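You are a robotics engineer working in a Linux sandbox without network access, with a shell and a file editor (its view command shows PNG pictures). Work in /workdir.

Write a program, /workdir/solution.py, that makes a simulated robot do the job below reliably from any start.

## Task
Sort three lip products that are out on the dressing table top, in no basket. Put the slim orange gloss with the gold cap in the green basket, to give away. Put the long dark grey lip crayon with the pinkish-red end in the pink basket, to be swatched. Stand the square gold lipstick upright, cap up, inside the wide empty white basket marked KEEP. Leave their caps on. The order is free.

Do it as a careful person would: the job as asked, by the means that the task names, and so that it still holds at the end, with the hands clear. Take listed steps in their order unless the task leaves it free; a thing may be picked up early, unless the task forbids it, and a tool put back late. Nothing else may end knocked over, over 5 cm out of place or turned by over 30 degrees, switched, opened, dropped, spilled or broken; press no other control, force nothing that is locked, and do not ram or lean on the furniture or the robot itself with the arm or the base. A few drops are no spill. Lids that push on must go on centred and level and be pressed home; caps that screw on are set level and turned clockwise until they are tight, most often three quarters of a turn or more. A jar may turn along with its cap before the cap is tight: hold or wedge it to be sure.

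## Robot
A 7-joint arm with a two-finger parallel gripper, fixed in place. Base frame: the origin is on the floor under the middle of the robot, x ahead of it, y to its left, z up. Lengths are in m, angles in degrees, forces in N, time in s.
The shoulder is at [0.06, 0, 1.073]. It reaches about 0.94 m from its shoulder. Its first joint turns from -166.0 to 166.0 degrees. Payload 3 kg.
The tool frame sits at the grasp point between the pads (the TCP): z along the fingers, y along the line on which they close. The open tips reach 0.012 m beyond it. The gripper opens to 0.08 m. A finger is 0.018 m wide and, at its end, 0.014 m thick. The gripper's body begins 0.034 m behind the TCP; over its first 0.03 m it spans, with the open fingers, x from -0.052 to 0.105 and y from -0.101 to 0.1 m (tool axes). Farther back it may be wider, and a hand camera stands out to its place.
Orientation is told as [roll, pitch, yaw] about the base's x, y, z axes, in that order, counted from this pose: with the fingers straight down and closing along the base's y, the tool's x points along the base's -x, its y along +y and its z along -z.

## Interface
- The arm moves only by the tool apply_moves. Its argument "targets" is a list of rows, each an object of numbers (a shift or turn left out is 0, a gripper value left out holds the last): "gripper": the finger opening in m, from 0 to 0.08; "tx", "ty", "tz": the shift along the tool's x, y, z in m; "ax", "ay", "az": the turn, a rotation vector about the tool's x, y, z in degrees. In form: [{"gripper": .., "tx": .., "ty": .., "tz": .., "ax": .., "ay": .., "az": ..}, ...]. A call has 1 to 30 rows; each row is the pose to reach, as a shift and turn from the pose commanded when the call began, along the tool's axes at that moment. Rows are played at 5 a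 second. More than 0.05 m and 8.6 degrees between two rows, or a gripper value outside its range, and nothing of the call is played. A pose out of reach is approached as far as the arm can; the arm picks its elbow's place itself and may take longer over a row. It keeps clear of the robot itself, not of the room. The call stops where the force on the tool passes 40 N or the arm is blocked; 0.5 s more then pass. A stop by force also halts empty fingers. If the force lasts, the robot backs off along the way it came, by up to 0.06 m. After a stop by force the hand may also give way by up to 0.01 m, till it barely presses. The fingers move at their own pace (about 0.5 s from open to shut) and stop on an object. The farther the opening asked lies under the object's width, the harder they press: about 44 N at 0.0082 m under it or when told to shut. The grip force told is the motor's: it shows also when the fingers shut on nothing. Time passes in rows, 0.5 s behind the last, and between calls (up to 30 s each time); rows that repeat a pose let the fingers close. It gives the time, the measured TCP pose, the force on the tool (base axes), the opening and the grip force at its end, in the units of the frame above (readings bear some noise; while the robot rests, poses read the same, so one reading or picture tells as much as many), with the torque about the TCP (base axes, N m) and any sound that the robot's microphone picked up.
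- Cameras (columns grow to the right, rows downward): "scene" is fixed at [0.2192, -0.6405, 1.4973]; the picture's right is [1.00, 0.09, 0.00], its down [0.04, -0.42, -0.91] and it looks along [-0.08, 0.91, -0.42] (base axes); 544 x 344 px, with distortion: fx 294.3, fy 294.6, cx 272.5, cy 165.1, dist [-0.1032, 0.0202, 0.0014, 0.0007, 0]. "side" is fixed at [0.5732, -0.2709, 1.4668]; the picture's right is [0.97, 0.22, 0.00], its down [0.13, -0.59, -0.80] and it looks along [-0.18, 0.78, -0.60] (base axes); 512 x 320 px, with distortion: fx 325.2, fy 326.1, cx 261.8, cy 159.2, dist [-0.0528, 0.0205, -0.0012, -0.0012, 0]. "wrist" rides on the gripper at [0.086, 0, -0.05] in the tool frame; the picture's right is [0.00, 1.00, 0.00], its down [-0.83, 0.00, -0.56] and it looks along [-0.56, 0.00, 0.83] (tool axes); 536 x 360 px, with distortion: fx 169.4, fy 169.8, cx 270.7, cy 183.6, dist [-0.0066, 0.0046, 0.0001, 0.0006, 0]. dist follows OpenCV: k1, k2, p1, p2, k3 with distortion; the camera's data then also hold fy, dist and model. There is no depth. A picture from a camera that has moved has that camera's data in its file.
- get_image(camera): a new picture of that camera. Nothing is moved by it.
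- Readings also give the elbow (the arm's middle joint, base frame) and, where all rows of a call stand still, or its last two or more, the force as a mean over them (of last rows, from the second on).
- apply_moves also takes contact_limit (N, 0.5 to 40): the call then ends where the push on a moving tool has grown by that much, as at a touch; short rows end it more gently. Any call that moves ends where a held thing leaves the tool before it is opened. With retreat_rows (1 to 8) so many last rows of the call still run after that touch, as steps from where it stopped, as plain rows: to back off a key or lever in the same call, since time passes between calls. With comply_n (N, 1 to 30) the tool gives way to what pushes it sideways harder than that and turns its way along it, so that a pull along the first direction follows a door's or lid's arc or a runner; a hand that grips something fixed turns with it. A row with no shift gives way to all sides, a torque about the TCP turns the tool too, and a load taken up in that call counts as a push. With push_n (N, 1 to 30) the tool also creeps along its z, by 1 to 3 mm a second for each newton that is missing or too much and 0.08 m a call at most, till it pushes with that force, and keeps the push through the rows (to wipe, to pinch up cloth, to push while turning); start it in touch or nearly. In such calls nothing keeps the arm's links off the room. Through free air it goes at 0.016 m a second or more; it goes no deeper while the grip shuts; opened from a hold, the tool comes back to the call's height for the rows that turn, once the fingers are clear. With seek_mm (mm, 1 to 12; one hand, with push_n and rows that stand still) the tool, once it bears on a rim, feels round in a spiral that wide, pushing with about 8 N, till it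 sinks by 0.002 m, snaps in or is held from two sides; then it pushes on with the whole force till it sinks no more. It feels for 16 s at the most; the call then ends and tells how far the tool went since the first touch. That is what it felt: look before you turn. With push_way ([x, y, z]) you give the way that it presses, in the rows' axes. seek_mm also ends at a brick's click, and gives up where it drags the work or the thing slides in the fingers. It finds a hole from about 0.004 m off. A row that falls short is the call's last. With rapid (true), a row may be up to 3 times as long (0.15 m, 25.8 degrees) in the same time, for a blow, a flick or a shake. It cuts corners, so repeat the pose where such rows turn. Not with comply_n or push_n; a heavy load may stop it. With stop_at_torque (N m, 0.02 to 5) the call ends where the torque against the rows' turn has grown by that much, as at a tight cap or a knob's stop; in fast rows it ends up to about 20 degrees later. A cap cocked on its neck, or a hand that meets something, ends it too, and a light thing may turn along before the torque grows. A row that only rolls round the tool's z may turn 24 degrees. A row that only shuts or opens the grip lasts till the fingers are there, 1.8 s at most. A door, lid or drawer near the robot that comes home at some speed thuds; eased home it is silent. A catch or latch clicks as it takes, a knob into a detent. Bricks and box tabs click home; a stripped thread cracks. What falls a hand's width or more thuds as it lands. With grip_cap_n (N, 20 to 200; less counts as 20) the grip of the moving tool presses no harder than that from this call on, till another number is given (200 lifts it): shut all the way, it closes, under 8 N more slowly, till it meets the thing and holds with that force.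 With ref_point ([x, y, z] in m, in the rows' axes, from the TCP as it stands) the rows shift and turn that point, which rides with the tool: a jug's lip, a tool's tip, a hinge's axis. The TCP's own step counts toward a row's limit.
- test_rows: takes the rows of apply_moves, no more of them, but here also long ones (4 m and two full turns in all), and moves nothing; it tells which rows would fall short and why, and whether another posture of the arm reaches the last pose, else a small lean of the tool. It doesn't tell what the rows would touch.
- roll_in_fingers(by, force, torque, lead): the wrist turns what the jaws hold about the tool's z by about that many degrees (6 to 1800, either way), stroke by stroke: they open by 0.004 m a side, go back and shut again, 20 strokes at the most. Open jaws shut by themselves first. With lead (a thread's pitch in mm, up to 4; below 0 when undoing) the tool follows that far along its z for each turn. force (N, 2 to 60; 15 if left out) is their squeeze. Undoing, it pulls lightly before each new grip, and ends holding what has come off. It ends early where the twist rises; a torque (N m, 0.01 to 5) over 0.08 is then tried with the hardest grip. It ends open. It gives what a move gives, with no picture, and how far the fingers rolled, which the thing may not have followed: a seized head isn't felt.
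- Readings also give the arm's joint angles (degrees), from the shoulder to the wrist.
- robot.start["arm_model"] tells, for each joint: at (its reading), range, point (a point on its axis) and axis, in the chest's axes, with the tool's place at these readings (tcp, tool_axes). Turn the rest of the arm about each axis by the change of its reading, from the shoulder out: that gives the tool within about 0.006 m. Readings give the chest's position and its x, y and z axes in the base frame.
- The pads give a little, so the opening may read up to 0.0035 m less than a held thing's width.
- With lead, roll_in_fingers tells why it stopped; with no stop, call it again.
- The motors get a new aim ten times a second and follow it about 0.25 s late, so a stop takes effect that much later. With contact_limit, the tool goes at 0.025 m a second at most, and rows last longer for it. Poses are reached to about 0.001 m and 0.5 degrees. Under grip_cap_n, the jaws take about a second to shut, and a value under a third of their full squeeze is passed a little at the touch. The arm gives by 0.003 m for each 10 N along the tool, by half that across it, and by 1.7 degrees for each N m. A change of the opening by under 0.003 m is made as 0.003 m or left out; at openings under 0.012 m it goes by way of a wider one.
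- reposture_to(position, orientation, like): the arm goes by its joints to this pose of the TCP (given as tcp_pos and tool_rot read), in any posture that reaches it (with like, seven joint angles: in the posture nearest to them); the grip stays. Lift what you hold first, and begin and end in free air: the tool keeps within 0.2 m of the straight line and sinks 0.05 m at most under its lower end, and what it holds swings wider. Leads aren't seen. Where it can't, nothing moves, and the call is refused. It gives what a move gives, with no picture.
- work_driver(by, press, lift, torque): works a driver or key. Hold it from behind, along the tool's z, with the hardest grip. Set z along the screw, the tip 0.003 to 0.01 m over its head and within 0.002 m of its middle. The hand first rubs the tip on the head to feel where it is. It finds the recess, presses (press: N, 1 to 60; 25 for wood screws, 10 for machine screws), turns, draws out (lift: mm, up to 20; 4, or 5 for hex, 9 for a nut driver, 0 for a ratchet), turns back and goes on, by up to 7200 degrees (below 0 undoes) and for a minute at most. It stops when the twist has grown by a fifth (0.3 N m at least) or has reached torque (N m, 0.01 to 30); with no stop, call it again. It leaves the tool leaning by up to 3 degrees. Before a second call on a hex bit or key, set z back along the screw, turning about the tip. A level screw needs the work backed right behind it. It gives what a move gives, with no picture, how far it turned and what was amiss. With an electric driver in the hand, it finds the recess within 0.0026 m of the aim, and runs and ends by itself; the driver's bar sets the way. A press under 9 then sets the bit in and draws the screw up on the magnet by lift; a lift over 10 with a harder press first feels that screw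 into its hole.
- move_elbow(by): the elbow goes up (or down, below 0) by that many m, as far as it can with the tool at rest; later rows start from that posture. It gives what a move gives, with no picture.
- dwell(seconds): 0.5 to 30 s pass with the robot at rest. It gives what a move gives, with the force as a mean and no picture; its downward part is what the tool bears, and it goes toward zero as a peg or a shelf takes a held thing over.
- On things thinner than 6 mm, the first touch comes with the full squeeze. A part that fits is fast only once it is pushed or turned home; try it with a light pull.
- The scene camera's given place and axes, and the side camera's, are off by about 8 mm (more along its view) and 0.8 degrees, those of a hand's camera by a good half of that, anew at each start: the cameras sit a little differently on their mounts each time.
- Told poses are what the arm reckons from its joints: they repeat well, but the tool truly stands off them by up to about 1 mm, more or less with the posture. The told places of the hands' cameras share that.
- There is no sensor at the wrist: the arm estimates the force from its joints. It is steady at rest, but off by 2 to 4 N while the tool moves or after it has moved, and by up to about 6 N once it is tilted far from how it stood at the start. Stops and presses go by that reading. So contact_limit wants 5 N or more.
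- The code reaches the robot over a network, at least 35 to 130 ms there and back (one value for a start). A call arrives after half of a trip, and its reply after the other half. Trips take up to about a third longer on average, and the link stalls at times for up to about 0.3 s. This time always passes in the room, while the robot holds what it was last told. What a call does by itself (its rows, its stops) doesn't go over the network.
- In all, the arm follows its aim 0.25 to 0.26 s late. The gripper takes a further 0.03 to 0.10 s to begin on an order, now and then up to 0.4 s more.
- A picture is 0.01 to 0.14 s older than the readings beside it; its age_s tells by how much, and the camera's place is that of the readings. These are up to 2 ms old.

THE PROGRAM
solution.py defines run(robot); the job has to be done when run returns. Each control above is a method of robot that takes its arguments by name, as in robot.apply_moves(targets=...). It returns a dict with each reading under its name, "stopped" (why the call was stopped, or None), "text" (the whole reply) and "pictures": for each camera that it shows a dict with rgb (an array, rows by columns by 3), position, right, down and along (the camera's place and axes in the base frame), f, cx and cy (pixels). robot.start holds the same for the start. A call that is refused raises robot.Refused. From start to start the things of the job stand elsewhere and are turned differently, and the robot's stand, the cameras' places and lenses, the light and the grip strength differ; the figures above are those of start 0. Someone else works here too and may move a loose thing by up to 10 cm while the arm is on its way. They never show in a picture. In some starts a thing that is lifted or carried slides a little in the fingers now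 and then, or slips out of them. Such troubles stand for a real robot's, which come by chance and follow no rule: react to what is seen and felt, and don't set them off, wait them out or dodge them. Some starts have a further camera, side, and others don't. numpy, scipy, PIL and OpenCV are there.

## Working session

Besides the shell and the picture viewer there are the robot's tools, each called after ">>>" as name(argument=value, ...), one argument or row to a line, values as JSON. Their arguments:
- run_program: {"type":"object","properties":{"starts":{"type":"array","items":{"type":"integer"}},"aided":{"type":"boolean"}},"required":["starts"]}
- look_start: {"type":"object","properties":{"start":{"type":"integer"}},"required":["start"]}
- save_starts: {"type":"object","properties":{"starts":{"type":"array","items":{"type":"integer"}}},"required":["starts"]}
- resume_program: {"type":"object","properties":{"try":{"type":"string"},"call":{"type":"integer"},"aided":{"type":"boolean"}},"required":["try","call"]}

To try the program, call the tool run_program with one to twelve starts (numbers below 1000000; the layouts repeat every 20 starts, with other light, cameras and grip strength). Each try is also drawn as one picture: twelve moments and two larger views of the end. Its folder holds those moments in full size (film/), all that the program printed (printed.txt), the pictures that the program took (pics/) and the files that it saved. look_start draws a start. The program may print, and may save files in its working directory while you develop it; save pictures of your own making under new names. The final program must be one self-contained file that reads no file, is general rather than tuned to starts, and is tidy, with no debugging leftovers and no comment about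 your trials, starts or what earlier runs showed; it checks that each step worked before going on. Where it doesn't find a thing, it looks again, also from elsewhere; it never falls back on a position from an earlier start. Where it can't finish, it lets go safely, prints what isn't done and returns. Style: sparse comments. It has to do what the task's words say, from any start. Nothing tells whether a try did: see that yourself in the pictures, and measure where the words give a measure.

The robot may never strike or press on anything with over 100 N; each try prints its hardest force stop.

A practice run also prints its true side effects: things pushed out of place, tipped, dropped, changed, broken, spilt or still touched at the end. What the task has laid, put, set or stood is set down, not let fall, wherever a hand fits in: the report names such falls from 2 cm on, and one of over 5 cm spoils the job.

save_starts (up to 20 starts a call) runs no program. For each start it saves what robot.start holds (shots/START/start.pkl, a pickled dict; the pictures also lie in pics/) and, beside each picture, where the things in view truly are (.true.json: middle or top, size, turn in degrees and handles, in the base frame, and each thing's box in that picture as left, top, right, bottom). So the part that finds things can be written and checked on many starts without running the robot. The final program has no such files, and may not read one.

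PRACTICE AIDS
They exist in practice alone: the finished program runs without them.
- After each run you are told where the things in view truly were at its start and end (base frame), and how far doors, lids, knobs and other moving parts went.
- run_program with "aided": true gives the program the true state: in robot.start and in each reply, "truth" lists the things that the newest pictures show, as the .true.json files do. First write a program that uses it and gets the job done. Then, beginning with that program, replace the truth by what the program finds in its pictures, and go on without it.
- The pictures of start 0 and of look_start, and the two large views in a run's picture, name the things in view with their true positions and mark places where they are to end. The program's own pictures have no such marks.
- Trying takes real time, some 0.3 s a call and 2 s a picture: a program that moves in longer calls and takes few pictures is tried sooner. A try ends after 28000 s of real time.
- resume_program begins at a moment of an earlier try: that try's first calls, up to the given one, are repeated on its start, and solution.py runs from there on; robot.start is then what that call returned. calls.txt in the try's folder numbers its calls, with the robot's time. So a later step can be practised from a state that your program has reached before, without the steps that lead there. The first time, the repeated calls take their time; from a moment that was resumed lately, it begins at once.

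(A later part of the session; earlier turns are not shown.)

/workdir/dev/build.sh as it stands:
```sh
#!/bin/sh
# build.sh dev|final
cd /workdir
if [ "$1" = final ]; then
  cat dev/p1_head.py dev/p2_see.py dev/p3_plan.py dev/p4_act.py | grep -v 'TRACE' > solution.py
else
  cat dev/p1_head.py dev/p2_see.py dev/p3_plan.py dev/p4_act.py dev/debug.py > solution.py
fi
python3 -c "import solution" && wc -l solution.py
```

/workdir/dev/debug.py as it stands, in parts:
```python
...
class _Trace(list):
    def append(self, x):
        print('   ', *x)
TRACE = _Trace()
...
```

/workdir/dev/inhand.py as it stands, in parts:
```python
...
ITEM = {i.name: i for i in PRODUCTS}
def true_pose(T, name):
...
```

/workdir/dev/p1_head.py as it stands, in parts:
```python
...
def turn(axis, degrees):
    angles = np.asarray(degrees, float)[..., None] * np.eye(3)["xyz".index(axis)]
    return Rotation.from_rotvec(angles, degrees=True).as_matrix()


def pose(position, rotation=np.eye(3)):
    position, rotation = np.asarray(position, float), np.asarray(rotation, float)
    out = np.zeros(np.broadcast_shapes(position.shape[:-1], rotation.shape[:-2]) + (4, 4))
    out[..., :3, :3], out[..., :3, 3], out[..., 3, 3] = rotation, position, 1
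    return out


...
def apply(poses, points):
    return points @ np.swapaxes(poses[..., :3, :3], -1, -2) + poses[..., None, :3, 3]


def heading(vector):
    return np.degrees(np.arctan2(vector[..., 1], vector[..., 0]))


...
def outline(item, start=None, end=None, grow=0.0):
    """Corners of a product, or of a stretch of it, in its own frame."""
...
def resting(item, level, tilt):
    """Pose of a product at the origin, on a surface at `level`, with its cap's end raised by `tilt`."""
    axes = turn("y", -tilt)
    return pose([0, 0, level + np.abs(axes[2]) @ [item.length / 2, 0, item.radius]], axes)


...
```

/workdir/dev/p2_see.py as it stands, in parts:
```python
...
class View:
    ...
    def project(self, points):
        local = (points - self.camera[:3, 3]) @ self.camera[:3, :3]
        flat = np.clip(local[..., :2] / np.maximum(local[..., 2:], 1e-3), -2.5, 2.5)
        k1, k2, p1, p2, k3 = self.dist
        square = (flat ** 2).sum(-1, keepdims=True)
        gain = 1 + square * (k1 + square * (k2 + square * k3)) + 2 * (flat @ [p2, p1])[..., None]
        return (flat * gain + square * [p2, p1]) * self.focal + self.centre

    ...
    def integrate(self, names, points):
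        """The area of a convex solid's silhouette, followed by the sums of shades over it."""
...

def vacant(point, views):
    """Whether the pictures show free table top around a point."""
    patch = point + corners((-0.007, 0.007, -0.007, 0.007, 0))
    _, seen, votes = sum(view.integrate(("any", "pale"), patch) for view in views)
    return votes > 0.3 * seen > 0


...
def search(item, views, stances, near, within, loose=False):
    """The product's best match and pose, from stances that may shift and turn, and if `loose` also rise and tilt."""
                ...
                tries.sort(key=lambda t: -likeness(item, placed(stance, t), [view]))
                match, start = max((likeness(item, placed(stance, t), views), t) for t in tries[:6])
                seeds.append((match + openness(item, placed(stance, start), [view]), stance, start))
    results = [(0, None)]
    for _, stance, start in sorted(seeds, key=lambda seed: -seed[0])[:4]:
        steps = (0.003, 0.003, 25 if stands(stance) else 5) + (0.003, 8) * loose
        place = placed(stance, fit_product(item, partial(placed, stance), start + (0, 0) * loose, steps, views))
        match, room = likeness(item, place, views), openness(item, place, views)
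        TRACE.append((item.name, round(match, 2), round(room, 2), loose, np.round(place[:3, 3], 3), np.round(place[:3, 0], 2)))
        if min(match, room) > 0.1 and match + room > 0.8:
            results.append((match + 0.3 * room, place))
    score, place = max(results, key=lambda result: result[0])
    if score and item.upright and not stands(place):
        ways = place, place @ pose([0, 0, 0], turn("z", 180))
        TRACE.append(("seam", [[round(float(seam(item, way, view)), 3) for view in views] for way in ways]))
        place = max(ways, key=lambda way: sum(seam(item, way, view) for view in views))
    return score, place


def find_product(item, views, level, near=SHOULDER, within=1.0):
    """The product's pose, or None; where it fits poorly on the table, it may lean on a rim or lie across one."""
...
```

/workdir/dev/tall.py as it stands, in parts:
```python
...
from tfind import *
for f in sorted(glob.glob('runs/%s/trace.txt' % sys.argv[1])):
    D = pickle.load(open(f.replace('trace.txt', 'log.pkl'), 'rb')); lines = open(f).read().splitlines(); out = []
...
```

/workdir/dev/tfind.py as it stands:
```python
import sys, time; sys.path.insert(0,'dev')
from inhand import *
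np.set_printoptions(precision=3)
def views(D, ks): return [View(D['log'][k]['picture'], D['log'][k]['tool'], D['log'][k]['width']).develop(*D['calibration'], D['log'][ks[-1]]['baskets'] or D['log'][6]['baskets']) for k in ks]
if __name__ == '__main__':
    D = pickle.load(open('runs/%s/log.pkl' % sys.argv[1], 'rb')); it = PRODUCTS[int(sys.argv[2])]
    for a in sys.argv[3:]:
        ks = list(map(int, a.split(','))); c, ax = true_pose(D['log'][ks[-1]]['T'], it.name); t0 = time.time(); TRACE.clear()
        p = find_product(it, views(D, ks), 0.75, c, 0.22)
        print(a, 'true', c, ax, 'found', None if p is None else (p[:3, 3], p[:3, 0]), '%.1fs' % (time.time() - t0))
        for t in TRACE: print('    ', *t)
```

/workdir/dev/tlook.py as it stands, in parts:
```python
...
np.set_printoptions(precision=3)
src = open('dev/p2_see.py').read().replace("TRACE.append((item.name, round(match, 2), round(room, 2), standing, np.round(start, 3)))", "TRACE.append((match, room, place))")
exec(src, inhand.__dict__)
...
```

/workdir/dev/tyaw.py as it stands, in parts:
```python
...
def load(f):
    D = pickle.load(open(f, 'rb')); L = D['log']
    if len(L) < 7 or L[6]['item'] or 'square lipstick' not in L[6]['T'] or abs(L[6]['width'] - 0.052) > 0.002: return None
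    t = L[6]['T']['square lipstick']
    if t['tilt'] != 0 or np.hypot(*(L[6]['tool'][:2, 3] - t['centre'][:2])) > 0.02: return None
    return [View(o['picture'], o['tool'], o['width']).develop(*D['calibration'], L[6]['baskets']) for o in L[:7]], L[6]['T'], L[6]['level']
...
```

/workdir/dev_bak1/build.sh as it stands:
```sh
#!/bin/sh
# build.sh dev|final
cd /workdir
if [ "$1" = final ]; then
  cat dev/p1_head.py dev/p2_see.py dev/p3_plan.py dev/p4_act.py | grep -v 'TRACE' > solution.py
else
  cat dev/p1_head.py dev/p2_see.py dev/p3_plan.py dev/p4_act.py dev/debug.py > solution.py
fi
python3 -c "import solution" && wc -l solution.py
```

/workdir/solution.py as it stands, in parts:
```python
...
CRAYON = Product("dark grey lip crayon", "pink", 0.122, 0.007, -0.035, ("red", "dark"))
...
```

```bash
cd /workdir && (timeout 570 python3 dev/tall.py '022_start20*' > /tmp/t1.txt 2>&1 & timeout 570 python3 dev/tall.py '0[12][19]*' > /tmp/t2.txt 2>&1; wait); cat /tmp/t1.txt /tmp/t2.txt | cut -c1-220; dev/build.sh dev
```

```text
022_start200 liS 3 0.78/0.97 | crS 3 0.54/0.99 | glS 3 0.52/1.02 | li 3 0.86/0.97 | cr 5 0.82/0.97 | gl 3 0.56/0.93
022_start201 liS 1 0.74/0.99 | crS 2 0.59/1.00 | glS 9 0.51/1.00 | li 3 0.85/0.94 | cr 3 0.87/0.92 | gl 4 0.61/0.74
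022_start202 liS 2 0.70/0.92 | crS 3 0.49/0.96 | glS 2 0.48/1.00 | li 3 0.91/0.96 | cr 4 0.69/0.92 | gl 7 0.58/0.96
022_start203 liS 2 0.69/0.97 | crS 1 0.42/0.98 | glS 4 0.49/0.99 | li 3 0.87/0.96 | cr 3 0.78/0.92 | gl 6 0.52/0.85
022_start204 liS 1 0.67/0.99 | crS 0 0.60/0.93 | glS 4 0.56/1.00 | li 3 0.89/0.94 | cr 3 0.85/0.97 | gl 3 0.59/0.77
022_start205 liS 2 0.76/0.98 | crS 1 0.58/0.99 | glS 3 0.57/1.01 | li 3 0.91/0.96 | cr 3 0.88/0.87 | gl 3 0.65/0.97 | li 3 0.90/0.95 | cr 3 0.88/0.86
022_start206 liS 1 0.63/0.97 | crS 2 0.53/0.94 | glS 4 0.48/0.99 | li 3 0.88/0.95 | cr 3 0.90/0.92 !0.57/0.88 | gl 3 0.61/0.91
022_start207 liS 1 0.65/0.98 | crS 1 0.51/0.96 | glS 3 0.48/1.01 | li 3 0.82/0.95 | cr 3 0.86/0.89 | gl 3 0.54/0.93
022_start208 liS 3 0.69/0.98 | crS 2 0.63/0.94 | glS 4 0.52/1.00 | li 3 0.87/0.95 | cr 4 0.84/0.93 !0.41/0.84 | gl 5 0.59/0.86
022_start209 liS 3 0.75/0.91 | crS 2 0.57/0.94 | glS 3 0.62/1.00 | li 3 0.91/0.93 | cr 5 0.82/1.00 | cr 4 0.84/0.92 | gl 3 0.47/0.82 | li 3 0.91/0.94
019_start60 liS 3 0.74/0.98 | crS 2 0.45/0.97 | glS 3 0.51/0.99 | li 2 0.78/0.99 | li 1 0.85/0.99 | li 4 0.92/0.98
019_start66 liS 1 0.67/0.97 | crS 2 0.56/0.95 | glS 3 0.56/1.02 | li 3 0.87/0.96 | li 3 0.89/0.97
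019_start75 liS 2 0.56/0.99 | crS 2 0.48/0.95 !0.28/0.93 | glS 7 0.43/1.00 | li 0 0.82/0.97 | li 0 0.82/1.00 | li 2 0.90/0.85 | li 0 0.85/1.00 | li 3 0.84/0.96
019_start87 liS 1 0.60/0.97 | crS 2 0.46/0.94 | glS 5 0.53/1.00 | li 3 0.93/0.99 | li 1 0.85/1.00 | li 3 0.86/0.94
019_start88 liS 1 0.66/0.99 | crS 1 0.63/0.96 | glS 7 0.59/1.00 | li 1 0.72/0.97 | li 3 0.86/0.96
021_start100 liS 1 0.73/0.98 | crS 1 0.45/0.97 | glS 5 0.51/1.00 | li 1 0.84/1.00 | li 3 0.81/0.96 | cr 4 0.68/0.99 | gl 3 0.54/0.86
1134 solution.py
```

>>> run_program(
  starts=[100,208,211],
  aided=true,
)

```text
start 100: the program ran to its end; ended at 200 s after 95 calls; force stops 0; side effects: none; picture: runs/023_start100/film.png
truly, at the start (base frame, m): lip gloss middle [0.259, 0.653, 0.757], turned -47.0 degrees; give away basket top [0.696, 0.327, 0.752], turned 19.0 degrees; lip crayon middle [0.346, 0.6, 0.757], turned -45.0 degrees; to swatch basket top [-0.018, 0.881, 0.752], turned 120.0 degrees; square lipstick middle [0.389, 0.502, 0.765], turned -45.0 degrees; keep basket top [0.529, 0.67, 0.752], turned -45.0 degrees; give away basket middle [0.696, 0.327, 0.778], turned 19.0 degrees; square lipstick cap middle [0.389, 0.502, 0.809], turned -45.0 degrees; lip mask pot lid middle [0.565, 0.268, 0.618], turned -45.0 degrees; lip mask pot lid middle [0.615, 0.219, 0.618], turned -45.0 degrees
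truly, at the end (base frame, m): lip gloss middle [0.682, 0.321, 0.76], turned -71.0 degrees; give away basket top [0.696, 0.326, 0.752], turned 19.0 degrees; lip crayon middle [0.004, 0.84, 0.76], turned 30.0 degrees; to swatch basket top [-0.019, 0.881, 0.752], turned 119.0 degrees; square lipstick middle [0.533, 0.639, 0.768], turned -104.0 degrees; keep basket top [0.529, 0.671, 0.752], turned -45.0 degrees; square lipstick cap middle [0.533, 0.639, 0.811], turned -104.0 degrees; give away basket middle [0.696, 0.326, 0.778], turned 19.0 degrees; lip gloss wand cap middle [0.701, 0.328, 0.76], turned -71.0 degrees; keep basket middle [0.529, 0.671, 0.778], turned -45.0 degrees
truly, parts that move: cooler door turns from 0 (shut) to 115 (open) degrees: 0 at the start, 0 to 0 on the way, 0 at the end; right unit top drawer slides from 0 (shut) to 400 (open) mm: 0 at the start, 0 to 0 on the way, 0 at the end; parcel scale tare button slides from 0 (shut) to 2 (open) mm: -0 at the start, -0 to -0 on the way, -0 at the end; lipstick carton flap turns from 0 (shut) to 170 (open) degrees: -0 at the start, -0 to -0 on the way, -0 at the end; lipstick carton flap turns from 0 (shut) to 170 (open) degrees: -0 at the start, -0 to -0 on the way, -0 at the end; lipstick twist barrel turns from 0 (shut) to 360 (open) degrees: -0 at the start, -0 to -0 on the way, -0 at the end; make-up remover spray trigger turns from 0 (shut) to 20 (open) degrees: -0 at the start, -0 to -0 on the way, -0 at the end; lipstick carton flap turns from 0 (shut) to 170 (open) degrees: -0 at the start, -0 to -0 on the way, -0 at the end
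no setbacks  cpu 54

start 208: the program ran to its end; ended at 197 s after 98 calls; force stops 0; side effects: none; picture: runs/023_start208/film.png
truly, at the start (base frame, m): lip gloss middle [0.33, 0.654, 0.757], turned -47.0 degrees; give away basket top [0.643, 0.333, 0.752], turned -39.0 degrees; lip crayon middle [0.416, 0.6, 0.757], turned -45.0 degrees; to swatch basket top [0.13, 0.829, 0.752], turned 112.0 degrees; square lipstick middle [0.459, 0.502, 0.765], turned -45.0 degrees; keep basket top [0.599, 0.671, 0.752], turned -45.0 degrees; square lipstick cap middle [0.459, 0.502, 0.809], turned -45.0 degrees; give away basket middle [0.643, 0.333, 0.778], turned -39.0 degrees
truly, at the end (base frame, m): lip gloss middle [0.65, 0.323, 0.76], turned 53.0 degrees; give away basket top [0.642, 0.332, 0.752], turned -39.0 degrees; lip crayon middle [0.144, 0.791, 0.76], turned 21.0 degrees; to swatch basket top [0.13, 0.829, 0.752], turned 112.0 degrees; square lipstick middle [0.571, 0.641, 0.768], turned -105.0 degrees; keep basket top [0.599, 0.671, 0.752], turned -45.0 degrees; lip gloss wand cap middle [0.634, 0.335, 0.76], turned 53.0 degrees; give away basket middle [0.642, 0.332, 0.778], turned -39.0 degrees; square lipstick cap middle [0.571, 0.641, 0.811], turned -105.0 degrees
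truly, parts that move: cooler door turns from 0 (shut) to 115 (open) degrees: 0 at the start, 0 to 0 on the way, 0 at the end; right unit top drawer slides from 0 (shut) to 400 (open) mm: 0 at the start, 0 to 0 on the way, 0 at the end; parcel scale tare button slides from 0 (shut) to 2 (open) mm: -0 at the start, -0 to -0 on the way, -0 at the end; lipstick carton flap turns from 0 (shut) to 170 (open) degrees: -0 at the start, -0 to -0 on the way, -0 at the end; lipstick carton flap turns from 0 (shut) to 170 (open) degrees: -0 at the start, -0 to -0 on the way, -0 at the end; lipstick carton flap turns from 0 (shut) to 170 (open) degrees: -0 at the start, -0 to -0 on the way, -0 at the end; make-up remover spray trigger turns from 0 (shut) to 20 (open) degrees: -0 at the start, -0 to -0 on the way, -0 at the end; lipstick twist barrel turns from 0 (shut) to 360 (open) degrees: -0 at the start, -0 to -0 on the way, -0 at the end
no setbacks  cpu 57

start 211: the program ran to its end; ended at 210 s after 104 calls; force stops 0; side effects: none; picture: runs/023_start211/film.png
truly, at the start (base frame, m): lip gloss middle [0.365, 0.618, 0.757], turned -47.0 degrees; give away basket top [0.685, 0.374, 0.752], turned -133.0 degrees; lip crayon middle [0.452, 0.565, 0.757], turned -45.0 degrees; to swatch basket top [0.175, 0.782, 0.752], turned -66.0 degrees; square lipstick middle [0.495, 0.467, 0.765], turned -45.0 degrees; keep basket top [0.635, 0.635, 0.752], turned -45.0 degrees; square lipstick cap middle [0.495, 0.467, 0.809], turned -45.0 degrees; give away basket middle [0.685, 0.374, 0.778], turned -133.0 degrees; lip crayon cap middle [0.479, 0.592, 0.757], turned -45.0 degrees
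truly, at the end (base frame, m): lip gloss middle [0.674, 0.364, 0.76], turned -42.0 degrees; give away basket top [0.685, 0.375, 0.752], turned -133.0 degrees; lip crayon middle [0.181, 0.753, 0.76], turned 23.0 degrees; to swatch basket top [0.175, 0.782, 0.752], turned -66.0 degrees; square lipstick middle [0.606, 0.606, 0.768], turned -106.0 degrees; keep basket top [0.635, 0.635, 0.752], turned -45.0 degrees; give away basket middle [0.685, 0.375, 0.778], turned -133.0 degrees; square lipstick cap middle [0.606, 0.606, 0.811], turned -106.0 degrees; lip gloss wand cap middle [0.688, 0.379, 0.76], turned -42.0 degrees
truly, parts that move: cooler door turns from 0 (shut) to 115 (open) degrees: 0 at the start, 0 to 0 on the way, 0 at the end; right unit top drawer slides from 0 (shut) to 400 (open) mm: 0 at the start, 0 to 0 on the way, 0 at the end; lipstick carton flap turns from 0 (shut) to 170 (open) degrees: -0 at the start, -0 to -0 on the way, -0 at the end; lipstick carton flap turns from 0 (shut) to 170 (open) degrees: -0 at the start, -0 to -0 on the way, -0 at the end; make-up remover spray trigger turns from 0 (shut) to 20 (open) degrees: -0 at the start, -0 to -0 on the way, -0 at the end; parcel scale tare button slides from 0 (shut) to 2 (open) mm: -0 at the start, -0 to -0 on the way, -0 at the end; lipstick carton flap turns from 0 (shut) to 170 (open) degrees: -0 at the start, -0 to -0 on the way, -0 at the end; lipstick twist barrel turns from 0 (shut) to 360 (open) degrees: -0 at the start, -0 to -0 on the way, -0 at the end
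no setbacks  cpu 61
```

```bash
cd /workdir && cat dev/tfind.py | head -20; python3 - <<'EOF'
import sys; sys.path.insert(0,'dev')
from tfind import *
tiles=[]
for run in ('022_start206','022_start208'):
    D = pickle.load(open(f'runs/{run}/log.pkl','rb')); lines=open(f'runs/{run}/trace.txt').read().splitlines()
    i=[i for i,l in enumerate(lines) if l.startswith('>> relocate dark')][0]
    ks=[int(m.split()[-1]) for m in lines[i:i+14] if ' picture ' in m][:2]
    c,ax=true_pose(D['log'][ks[-1]]['T'],CRAYON.name); TRACE.clear(); V=views(D,ks)
    find_product(CRAYON,V,0.75,c,0.22)
    row=[]
    for v,k in zip(V,ks):
        im=D['log'][k]['picture']['rgb'].copy()
        for t in TRACE:
            if np.linalg.norm(t[4]-c)>0.06:
                p=pose(t[4],turn('z',heading(t[5])))
                for st in ((None,CRAYON.split),(CRAYON.split,None)):
                    cv2.polylines(im,[cv2.convexHull(v.project(apply(p,outline(CRAYON,*st))).astype('i4'))],True,(0,255,0),1)
        row.append(im)
    tiles.append(np.hstack(row)); print(run,ks,TRACE)
cv2.imwrite('/tmp/a.png',cv2.resize(np.vstack(tiles)[...,::-1],None,fx=1.4,fy=1.4))
EOF
```

```text
import sys, time; sys.path.insert(0,'dev')
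from inhand import *
np.set_printoptions(precision=3)
def views(D, ks): return [View(D['log'][k]['picture'], D['log'][k]['tool'], D['log'][k]['width']).develop(*D['calibration'], D['log'][ks[-1]]['baskets'] or D['log'][6]['baskets']) for k in ks]
if __name__ == '__main__':
    D = pickle.load(open('runs/%s/log.pkl' % sys.argv[1], 'rb')); it = PRODUCTS[int(sys.argv[2])]
    for a in sys.argv[3:]:
        ks = list(map(int, a.split(','))); c, ax = true_pose(D['log'][ks[-1]]['T'], it.name); t0 = time.time(); TRACE.clear()
        p = find_product(it, views(D, ks), 0.75, c, 0.22)
        print(a, 'true', c, ax, 'found', None if p is None else (p[:3, 3], p[:3, 0]), '%.1fs' % (time.time() - t0))
        for t in TRACE: print('    ', *t)
022_start206 [24, 25] [('dark grey lip crayon', np.float64(0.9), np.float64(0.92), False, array([0.104, 0.653, 0.757]), array([-0.48,  0.88,  0.  ])), ('dark grey lip crayon', np.float64(0.9), np.float64(0.92), False, array([0.104, 0.653, 0.757]), array([-0.48,  0.88,  0.  ])), ('dark grey lip crayon', np.float64(0.57), np.float64(0.88), False, array([0.342, 0.768, 0.757]), array([ 1.  , -0.07,  0.  ])), ('dark grey lip crayon', np.float64(0.57), np.float64(0.88), False, array([0.342, 0.769, 0.757]), array([ 1.  , -0.07,  0.  ]))]
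022_start208 [34, 35] [('dark grey lip crayon', np.float64(0.84), np.float64(0.93), False, array([0.141, 0.795, 0.757]), array([-0.37,  0.93,  0.  ])), ('dark grey lip crayon', np.float64(0.4), np.float64(0.84), False, array([0.409, 0.84 , 0.757]), array([ 0.99, -0.11,  0.  ])), ('dark grey lip crayon', np.float64(0.84), np.float64(0.93), False, array([0.141, 0.795, 0.757]), array([-0.37,  0.93,  0.  ])), ('dark grey lip crayon', np.float64(0.41), np.float64(0.84), False, array([0.408, 0.841, 0.757]), array([ 0.99, -0.1 ,  0.  ]))]
```

View /tmp/a.png

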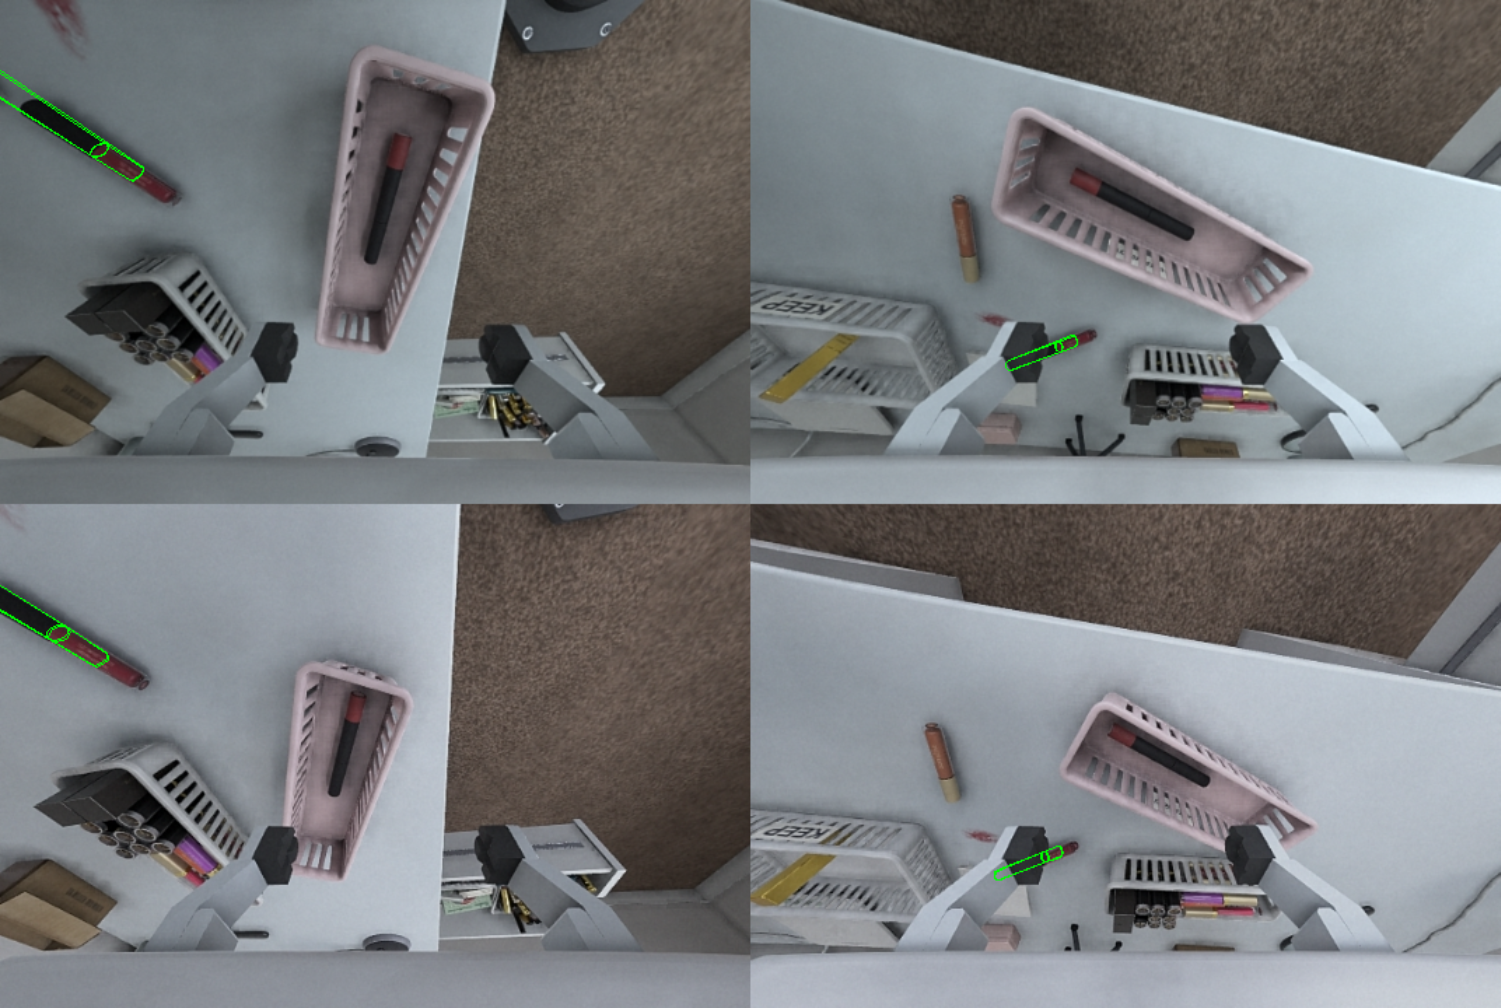

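```bash
cd /workdir && cat > dev/sub.py <<'EOF'
def sub(p, *pairs):
    s = open(p).read()
    for a, b in pairs:
        assert s.count(a) == 1, (p, a, s.count(a))
        s = s.replace(a, b)
    open(p, 'w').write(s)
EOF
python3 - <<'EOF'
import sys; sys.path.insert(0,'dev')
from sub import sub
sub('dev/p2_see.py',
('''def vacant(point, views):''', '''def runs_on(item, place, views):
    """How much the base's colour goes on past the product's end, as it does on a lookalike: -1 to 1."""
    beyond = apply(place, outline(item, -item.length / 2 - 0.02, -item.length / 2 - 0.008, -0.002))
    _, seen, votes = sum(view.integrate(("any", item.colours[0]), beyond) for view in views)
    return votes / max(seen, 1.0)


def vacant(point, views):'''),
('''        if min(match, room) > 0.1 and match + room > 0.8:
''', '''        if min(match, room) > 0.1 and match + room > 0.8 and (loose or item.upright or runs_on(item, place, views) < 0.2):
'''),
('''np.round(place[:3, 3], 3), np.round(place[:3, 0], 2)))''', '''np.round(place[:3, 3], 3), np.round(place[:3, 0], 2), round(runs_on(item, place, views), 2)))'''))
EOF
cat > dev/tover.py <<'EOF'
import sys, re; sys.path.insert(0,'dev')
from tfind import *
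for f in sorted(sum((glob.glob('runs/%s/trace.txt' % g) for g in sys.argv[1:]), [])):
    D = pickle.load(open(f.replace('trace.txt', 'log.pkl'), 'rb')); lines = open(f).read().splitlines(); out = []
    jobs = [(CRAYON, list(range(6)), 1.0)]; item = None
    for i, l in enumerate(lines):
        if l.startswith('>> relocate'):
            ks = [int(m.split()[-1]) for m in lines[i:i+14] if ' picture ' in m][:2]
            if len(ks) == 2 and not ITEM[l[12:]].upright: jobs.append((ITEM[l[12:]], ks, 0.3))
        if l.startswith('>> take') and not ITEM[l[8:]].upright:
            jobs.append((ITEM[l[8:]], [int(m.split()[-1]) for m in lines[i:i+14] if ' picture ' in m][:1], 0.1))
    for it, ks, w in jobs[:8]:
        if not ks: continue
        c, ax = true_pose(D['log'][ks[-1]]['T'], it.name); TRACE.clear()
        search(it, views(D, ks), [resting(it, 0.75, 0)], c, w)
        good = [t for t in TRACE if np.linalg.norm(t[4] - c) < 0.015]; bad = [t for t in TRACE if np.linalg.norm(t[4] - c) > 0.06 and min(t[1:3]) > 0.1]
        out.append('%s%d %s%s' % (it.name.split()[-1][:2], len(ks), '%.1f' % max(good, key=lambda t: t[1])[6] if good else '-', ''.join(sorted({' !%.1f/%.1f' % (t[1], t[6]) for t in bad}))))
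    print(f.split('/')[1], ' | '.join(out), flush=True)
EOF
(timeout 570 python3 dev/tover.py '022_start20*' '019*' > /tmp/t1.txt 2>&1 & timeout 570 python3 dev/tover.py '017*' '018*' '014*' > /tmp/t2.txt 2>&1; wait); cat /tmp/t1.txt /tmp/t2.txt | cut -c1-200
```

```text
019_start60 cr6 -1.0
019_start66 cr6 -1.0
019_start75 cr6 -1.0
019_start87 cr6 -1.0
019_start88 cr6 -1.0
022_start200 cr6 -1.0 | cr1 -1.0 | cr2 -1.0 | gl1 -1.0 | gl2 -1.0
022_start201 cr6 -1.0 | cr1 -1.0 | cr2 -1.0 | gl1 -1.0 | gl2 -1.0
022_start202 cr6 -1.0 | cr1 -1.0 | cr2 -1.0 | gl1 -1.0 | gl2 -1.0
022_start203 cr6 -1.0 | cr1 -1.0 | cr2 -1.0 | gl1 -1.0 | gl2 -1.0
022_start204 cr6 -1.0 | cr1 -1.0 | cr2 -1.0 | gl1 -1.0 | gl2 -1.0
022_start205 cr6 -1.0 | cr1 -1.0 | cr2 -1.0 !0.8/1.0 | gl1 -1.0 | gl2 -1.0 | cr2 -1.0 !0.7/1.0
022_start206 cr6 -1.0 | cr1 -1.0 | cr2 -1.0 !0.6/1.0 | gl1 -1.0 | gl2 -1.0
022_start207 cr6 -1.0 | cr1 -1.0 | cr2 -1.0 | gl1 -1.0 | gl2 -1.0
022_start208 cr6 -1.0 | cr1 -1.0 | cr2 -1.0 !0.4/1.0 | gl1 -1.0 | gl2 -1.0
022_start209 cr6 -1.0 | cr1 -1.0 | cr2 -1.0 | cr1 -1.0 | cr2 -1.0 | gl1 -1.0 | gl2 -1.0
014_start38 cr6 -1.0 | cr1 -1.0 | cr2 -1.0 | gl1 -1.0 | gl2 -1.0
014_start41 cr6 -1.0 | cr1 -1.0 | cr2 -0.9 | gl1 -1.0 | gl2 -1.0 | gl1 -1.0 | gl2 -1.0 | cr2 -0.9
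014_start47 cr6 -1.0 | cr1 -1.0 | cr2 -1.0 !0.1/-0.7 !0.2/-0.8 | gl1 -1.0 | gl2 -1.0
014_start49 cr6 -1.0 | cr1 -1.0 | cr2 -1.0 | gl1 -1.0 | gl2 -1.0
014_start50 cr6 -1.0 | cr1 -1.0 | cr2 -1.0 | gl1 -1.0 | gl2 -1.0
014_start58 cr6 -1.0 | cr1 -1.0 | cr2 -1.0 | gl1 -1.0 | gl2 -1.0
017_start65 cr6 -1.0 | cr1 -1.0 | cr2 -1.0 !0.4/-0.3 | cr1 -1.0 | cr2 -1.0 !0.4/1.0 | gl1 -1.0 | gl2 -1.0 | gl1 -1.0
017_start67 cr6 -1.0 | cr1 -1.0 | cr2 -1.0 | cr1 -1.0 | cr2 -1.0 | gl1 -1.0 | gl2 -1.0 | gl1 -1.0
017_start70 cr6 -1.0 | cr1 -0.8 | cr2 -1.0 | cr1 -1.0 | cr1 - | gl1 -1.0 | gl2 -1.0 | gl1 -1.0
017_start74 cr6 -1.0 | cr1 -0.7 | cr2 -1.0 | cr1 -1.0 | cr1 - | gl1 -1.0 | gl1 - | gl1 -1.0
017_start80 cr6 -1.0 | cr1 -1.0 | cr2 -1.0 | cr1 -1.0 | cr2 -1.0 | gl1 -1.0 | gl2 -1.0 | gl1 -1.0
017_start95 cr6 -1.0 | cr1 -1.0 | cr2 -1.0 !0.4/1.0 | gl1 -1.0 | gl2 - | gl1 - | gl2 - | cr2 -1.0
018_start81 cr6 -1.0 | cr1 -1.0 | cr2 -1.0 !0.1/-0.8 | cr1 -1.0 | cr2 -1.0 !0.1/-0.7 | cr2 -1.0 !0.1/-0.7 !0.1/-0.8 | cr2 -1.0 | gl1 -1.0
018_start82 cr6 -1.0 | cr1 -1.0 | cr2 -1.0 | cr1 -1.0 | cr2 -1.0 | cr2 -1.0 | cr2 -1.0 | gl1 -1.0
018_start83 cr6 -1.0 | cr1 -1.0 | cr2 -1.0 !0.5/-0.8 | cr1 -1.0 | cr2 -1.0 !0.3/-0.7 !0.5/-0.7 | cr2 -1.0 !0.2/-0.6 | cr2 -1.0 | gl1 -1.0
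018_start84 cr6 -1.0 | cr1 -1.0 | cr2 -1.0 | cr1 -1.0 | cr2 -1.0 !0.2/-0.5 !0.2/-0.6 | cr2 -1.0 !0.2/-0.5 !0.3/-0.6 | cr2 -1.0 | gl1 -1.0
018_start86 cr6 -1.0 | cr1 -1.0 | cr2 -1.0 !0.3/-0.7 | cr1 -1.0 | cr2 -1.0 !0.4/-0.5 | cr2 -1.0 !0.4/-0.5 | cr2 -1.0 | gl1 -
```

```bash
cd /workdir && python3 - <<'EOF'
import sys; sys.path.insert(0,'dev')
from tfind import *
tiles=[]
for run,n in (('018_start83',0),('018_start86',1),('017_start65',0)):
    D = pickle.load(open(f'runs/{run}/log.pkl','rb')); lines=open(f'runs/{run}/trace.txt').read().splitlines()
    i=[i for i,l in enumerate(lines) if l.startswith('>> relocate dark')][n]
    ks=[int(m.split()[-1]) for m in lines[i:i+14] if ' picture ' in m][:2]
    c,ax=true_pose(D['log'][ks[-1]]['T'],CRAYON.name); TRACE.clear(); V=views(D,ks)
    search(CRAYON,V,[resting(CRAYON,0.75,0)],c,0.3)
    row=[]
    for v,k in zip(V,ks):
        im=D['log'][k]['picture']['rgb'].copy()
        for t in TRACE:
            if np.linalg.norm(t[4]-c)>0.06:
                p=pose(t[4],turn('z',heading(t[5])))
                for st in ((None,CRAYON.split),(CRAYON.split,None)):
                    cv2.polylines(im,[cv2.convexHull(v.project(apply(p,outline(CRAYON,*st))).astype('i4'))],True,(0,255,0),1)
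        row.append(im)
    tiles.append(np.hstack(row)); print(run,ks,[(float(t[1]),float(t[2]),t[4]) for t in TRACE])
cv2.imwrite('/tmp/a.png',np.vstack(tiles)[...,::-1])
EOF
```

```text
018_start83 [7, 8] [(0.85, 0.77, array([0.274, 0.648, 0.757])), (0.85, 0.77, array([0.274, 0.648, 0.757])), (0.46, 0.64, array([0.325, 0.88 , 0.757])), (0.46, 0.64, array([0.325, 0.88 , 0.757]))]
018_start86 [9, 10] [(0.85, 1.0, array([0.284, 0.573, 0.757])), (0.85, 1.0, array([0.284, 0.573, 0.757])), (0.39, 0.74, array([0.334, 0.796, 0.757])), (0.39, 0.74, array([0.334, 0.796, 0.757]))]
017_start65 [7, 8] [(0.76, 1.0, array([0.312, 0.609, 0.757])), (0.76, 1.0, array([0.312, 0.609, 0.757])), (0.39, 0.81, array([0.335, 0.864, 0.757])), (0.38, 0.81, array([0.335, 0.864, 0.757]))]
```

View /tmp/a.png

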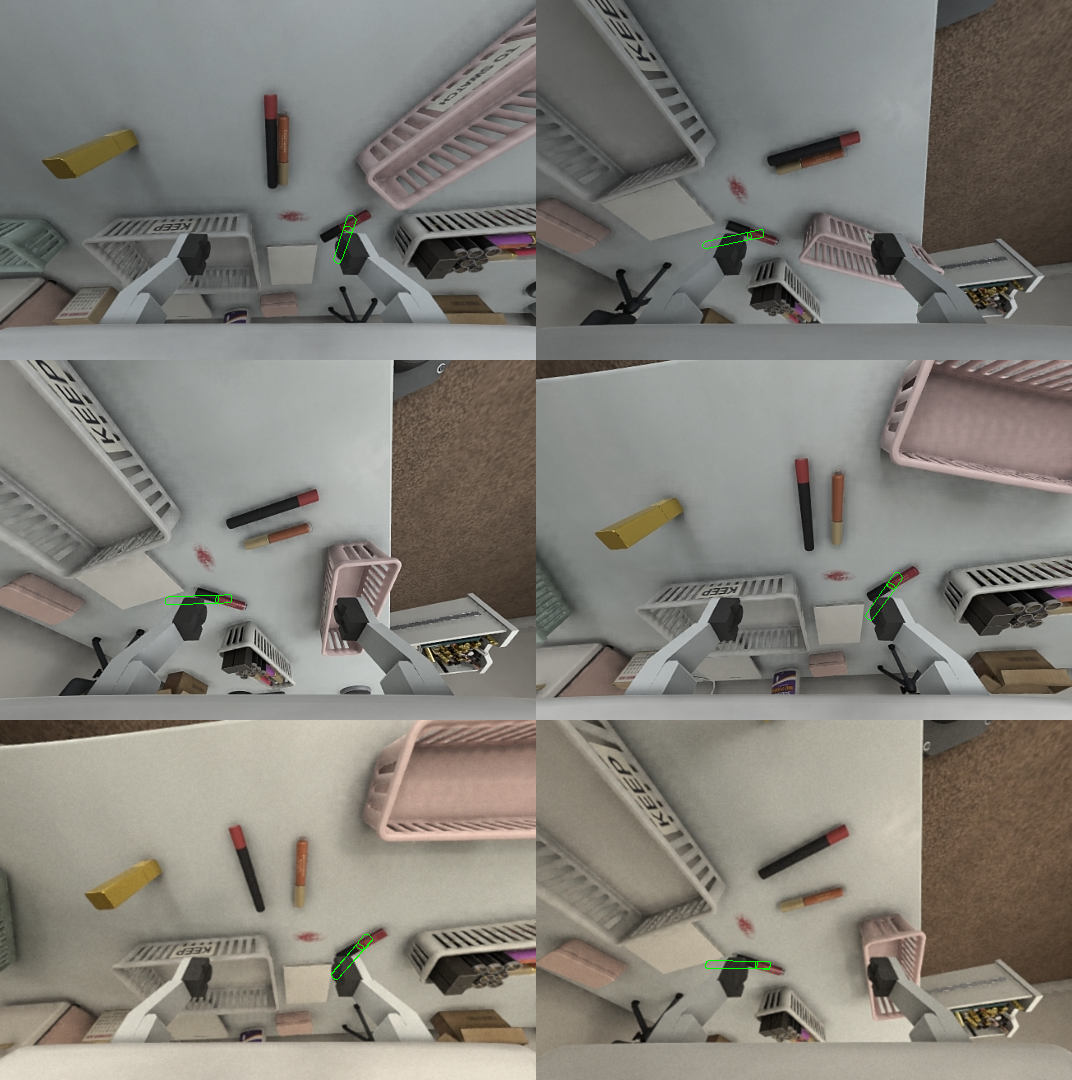

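```bash
cd /workdir && dev/build.sh dev && echo 'SWEEPS = SWEEPS[::-1]' >> solution.py
```

```text
1141 solution.py
```

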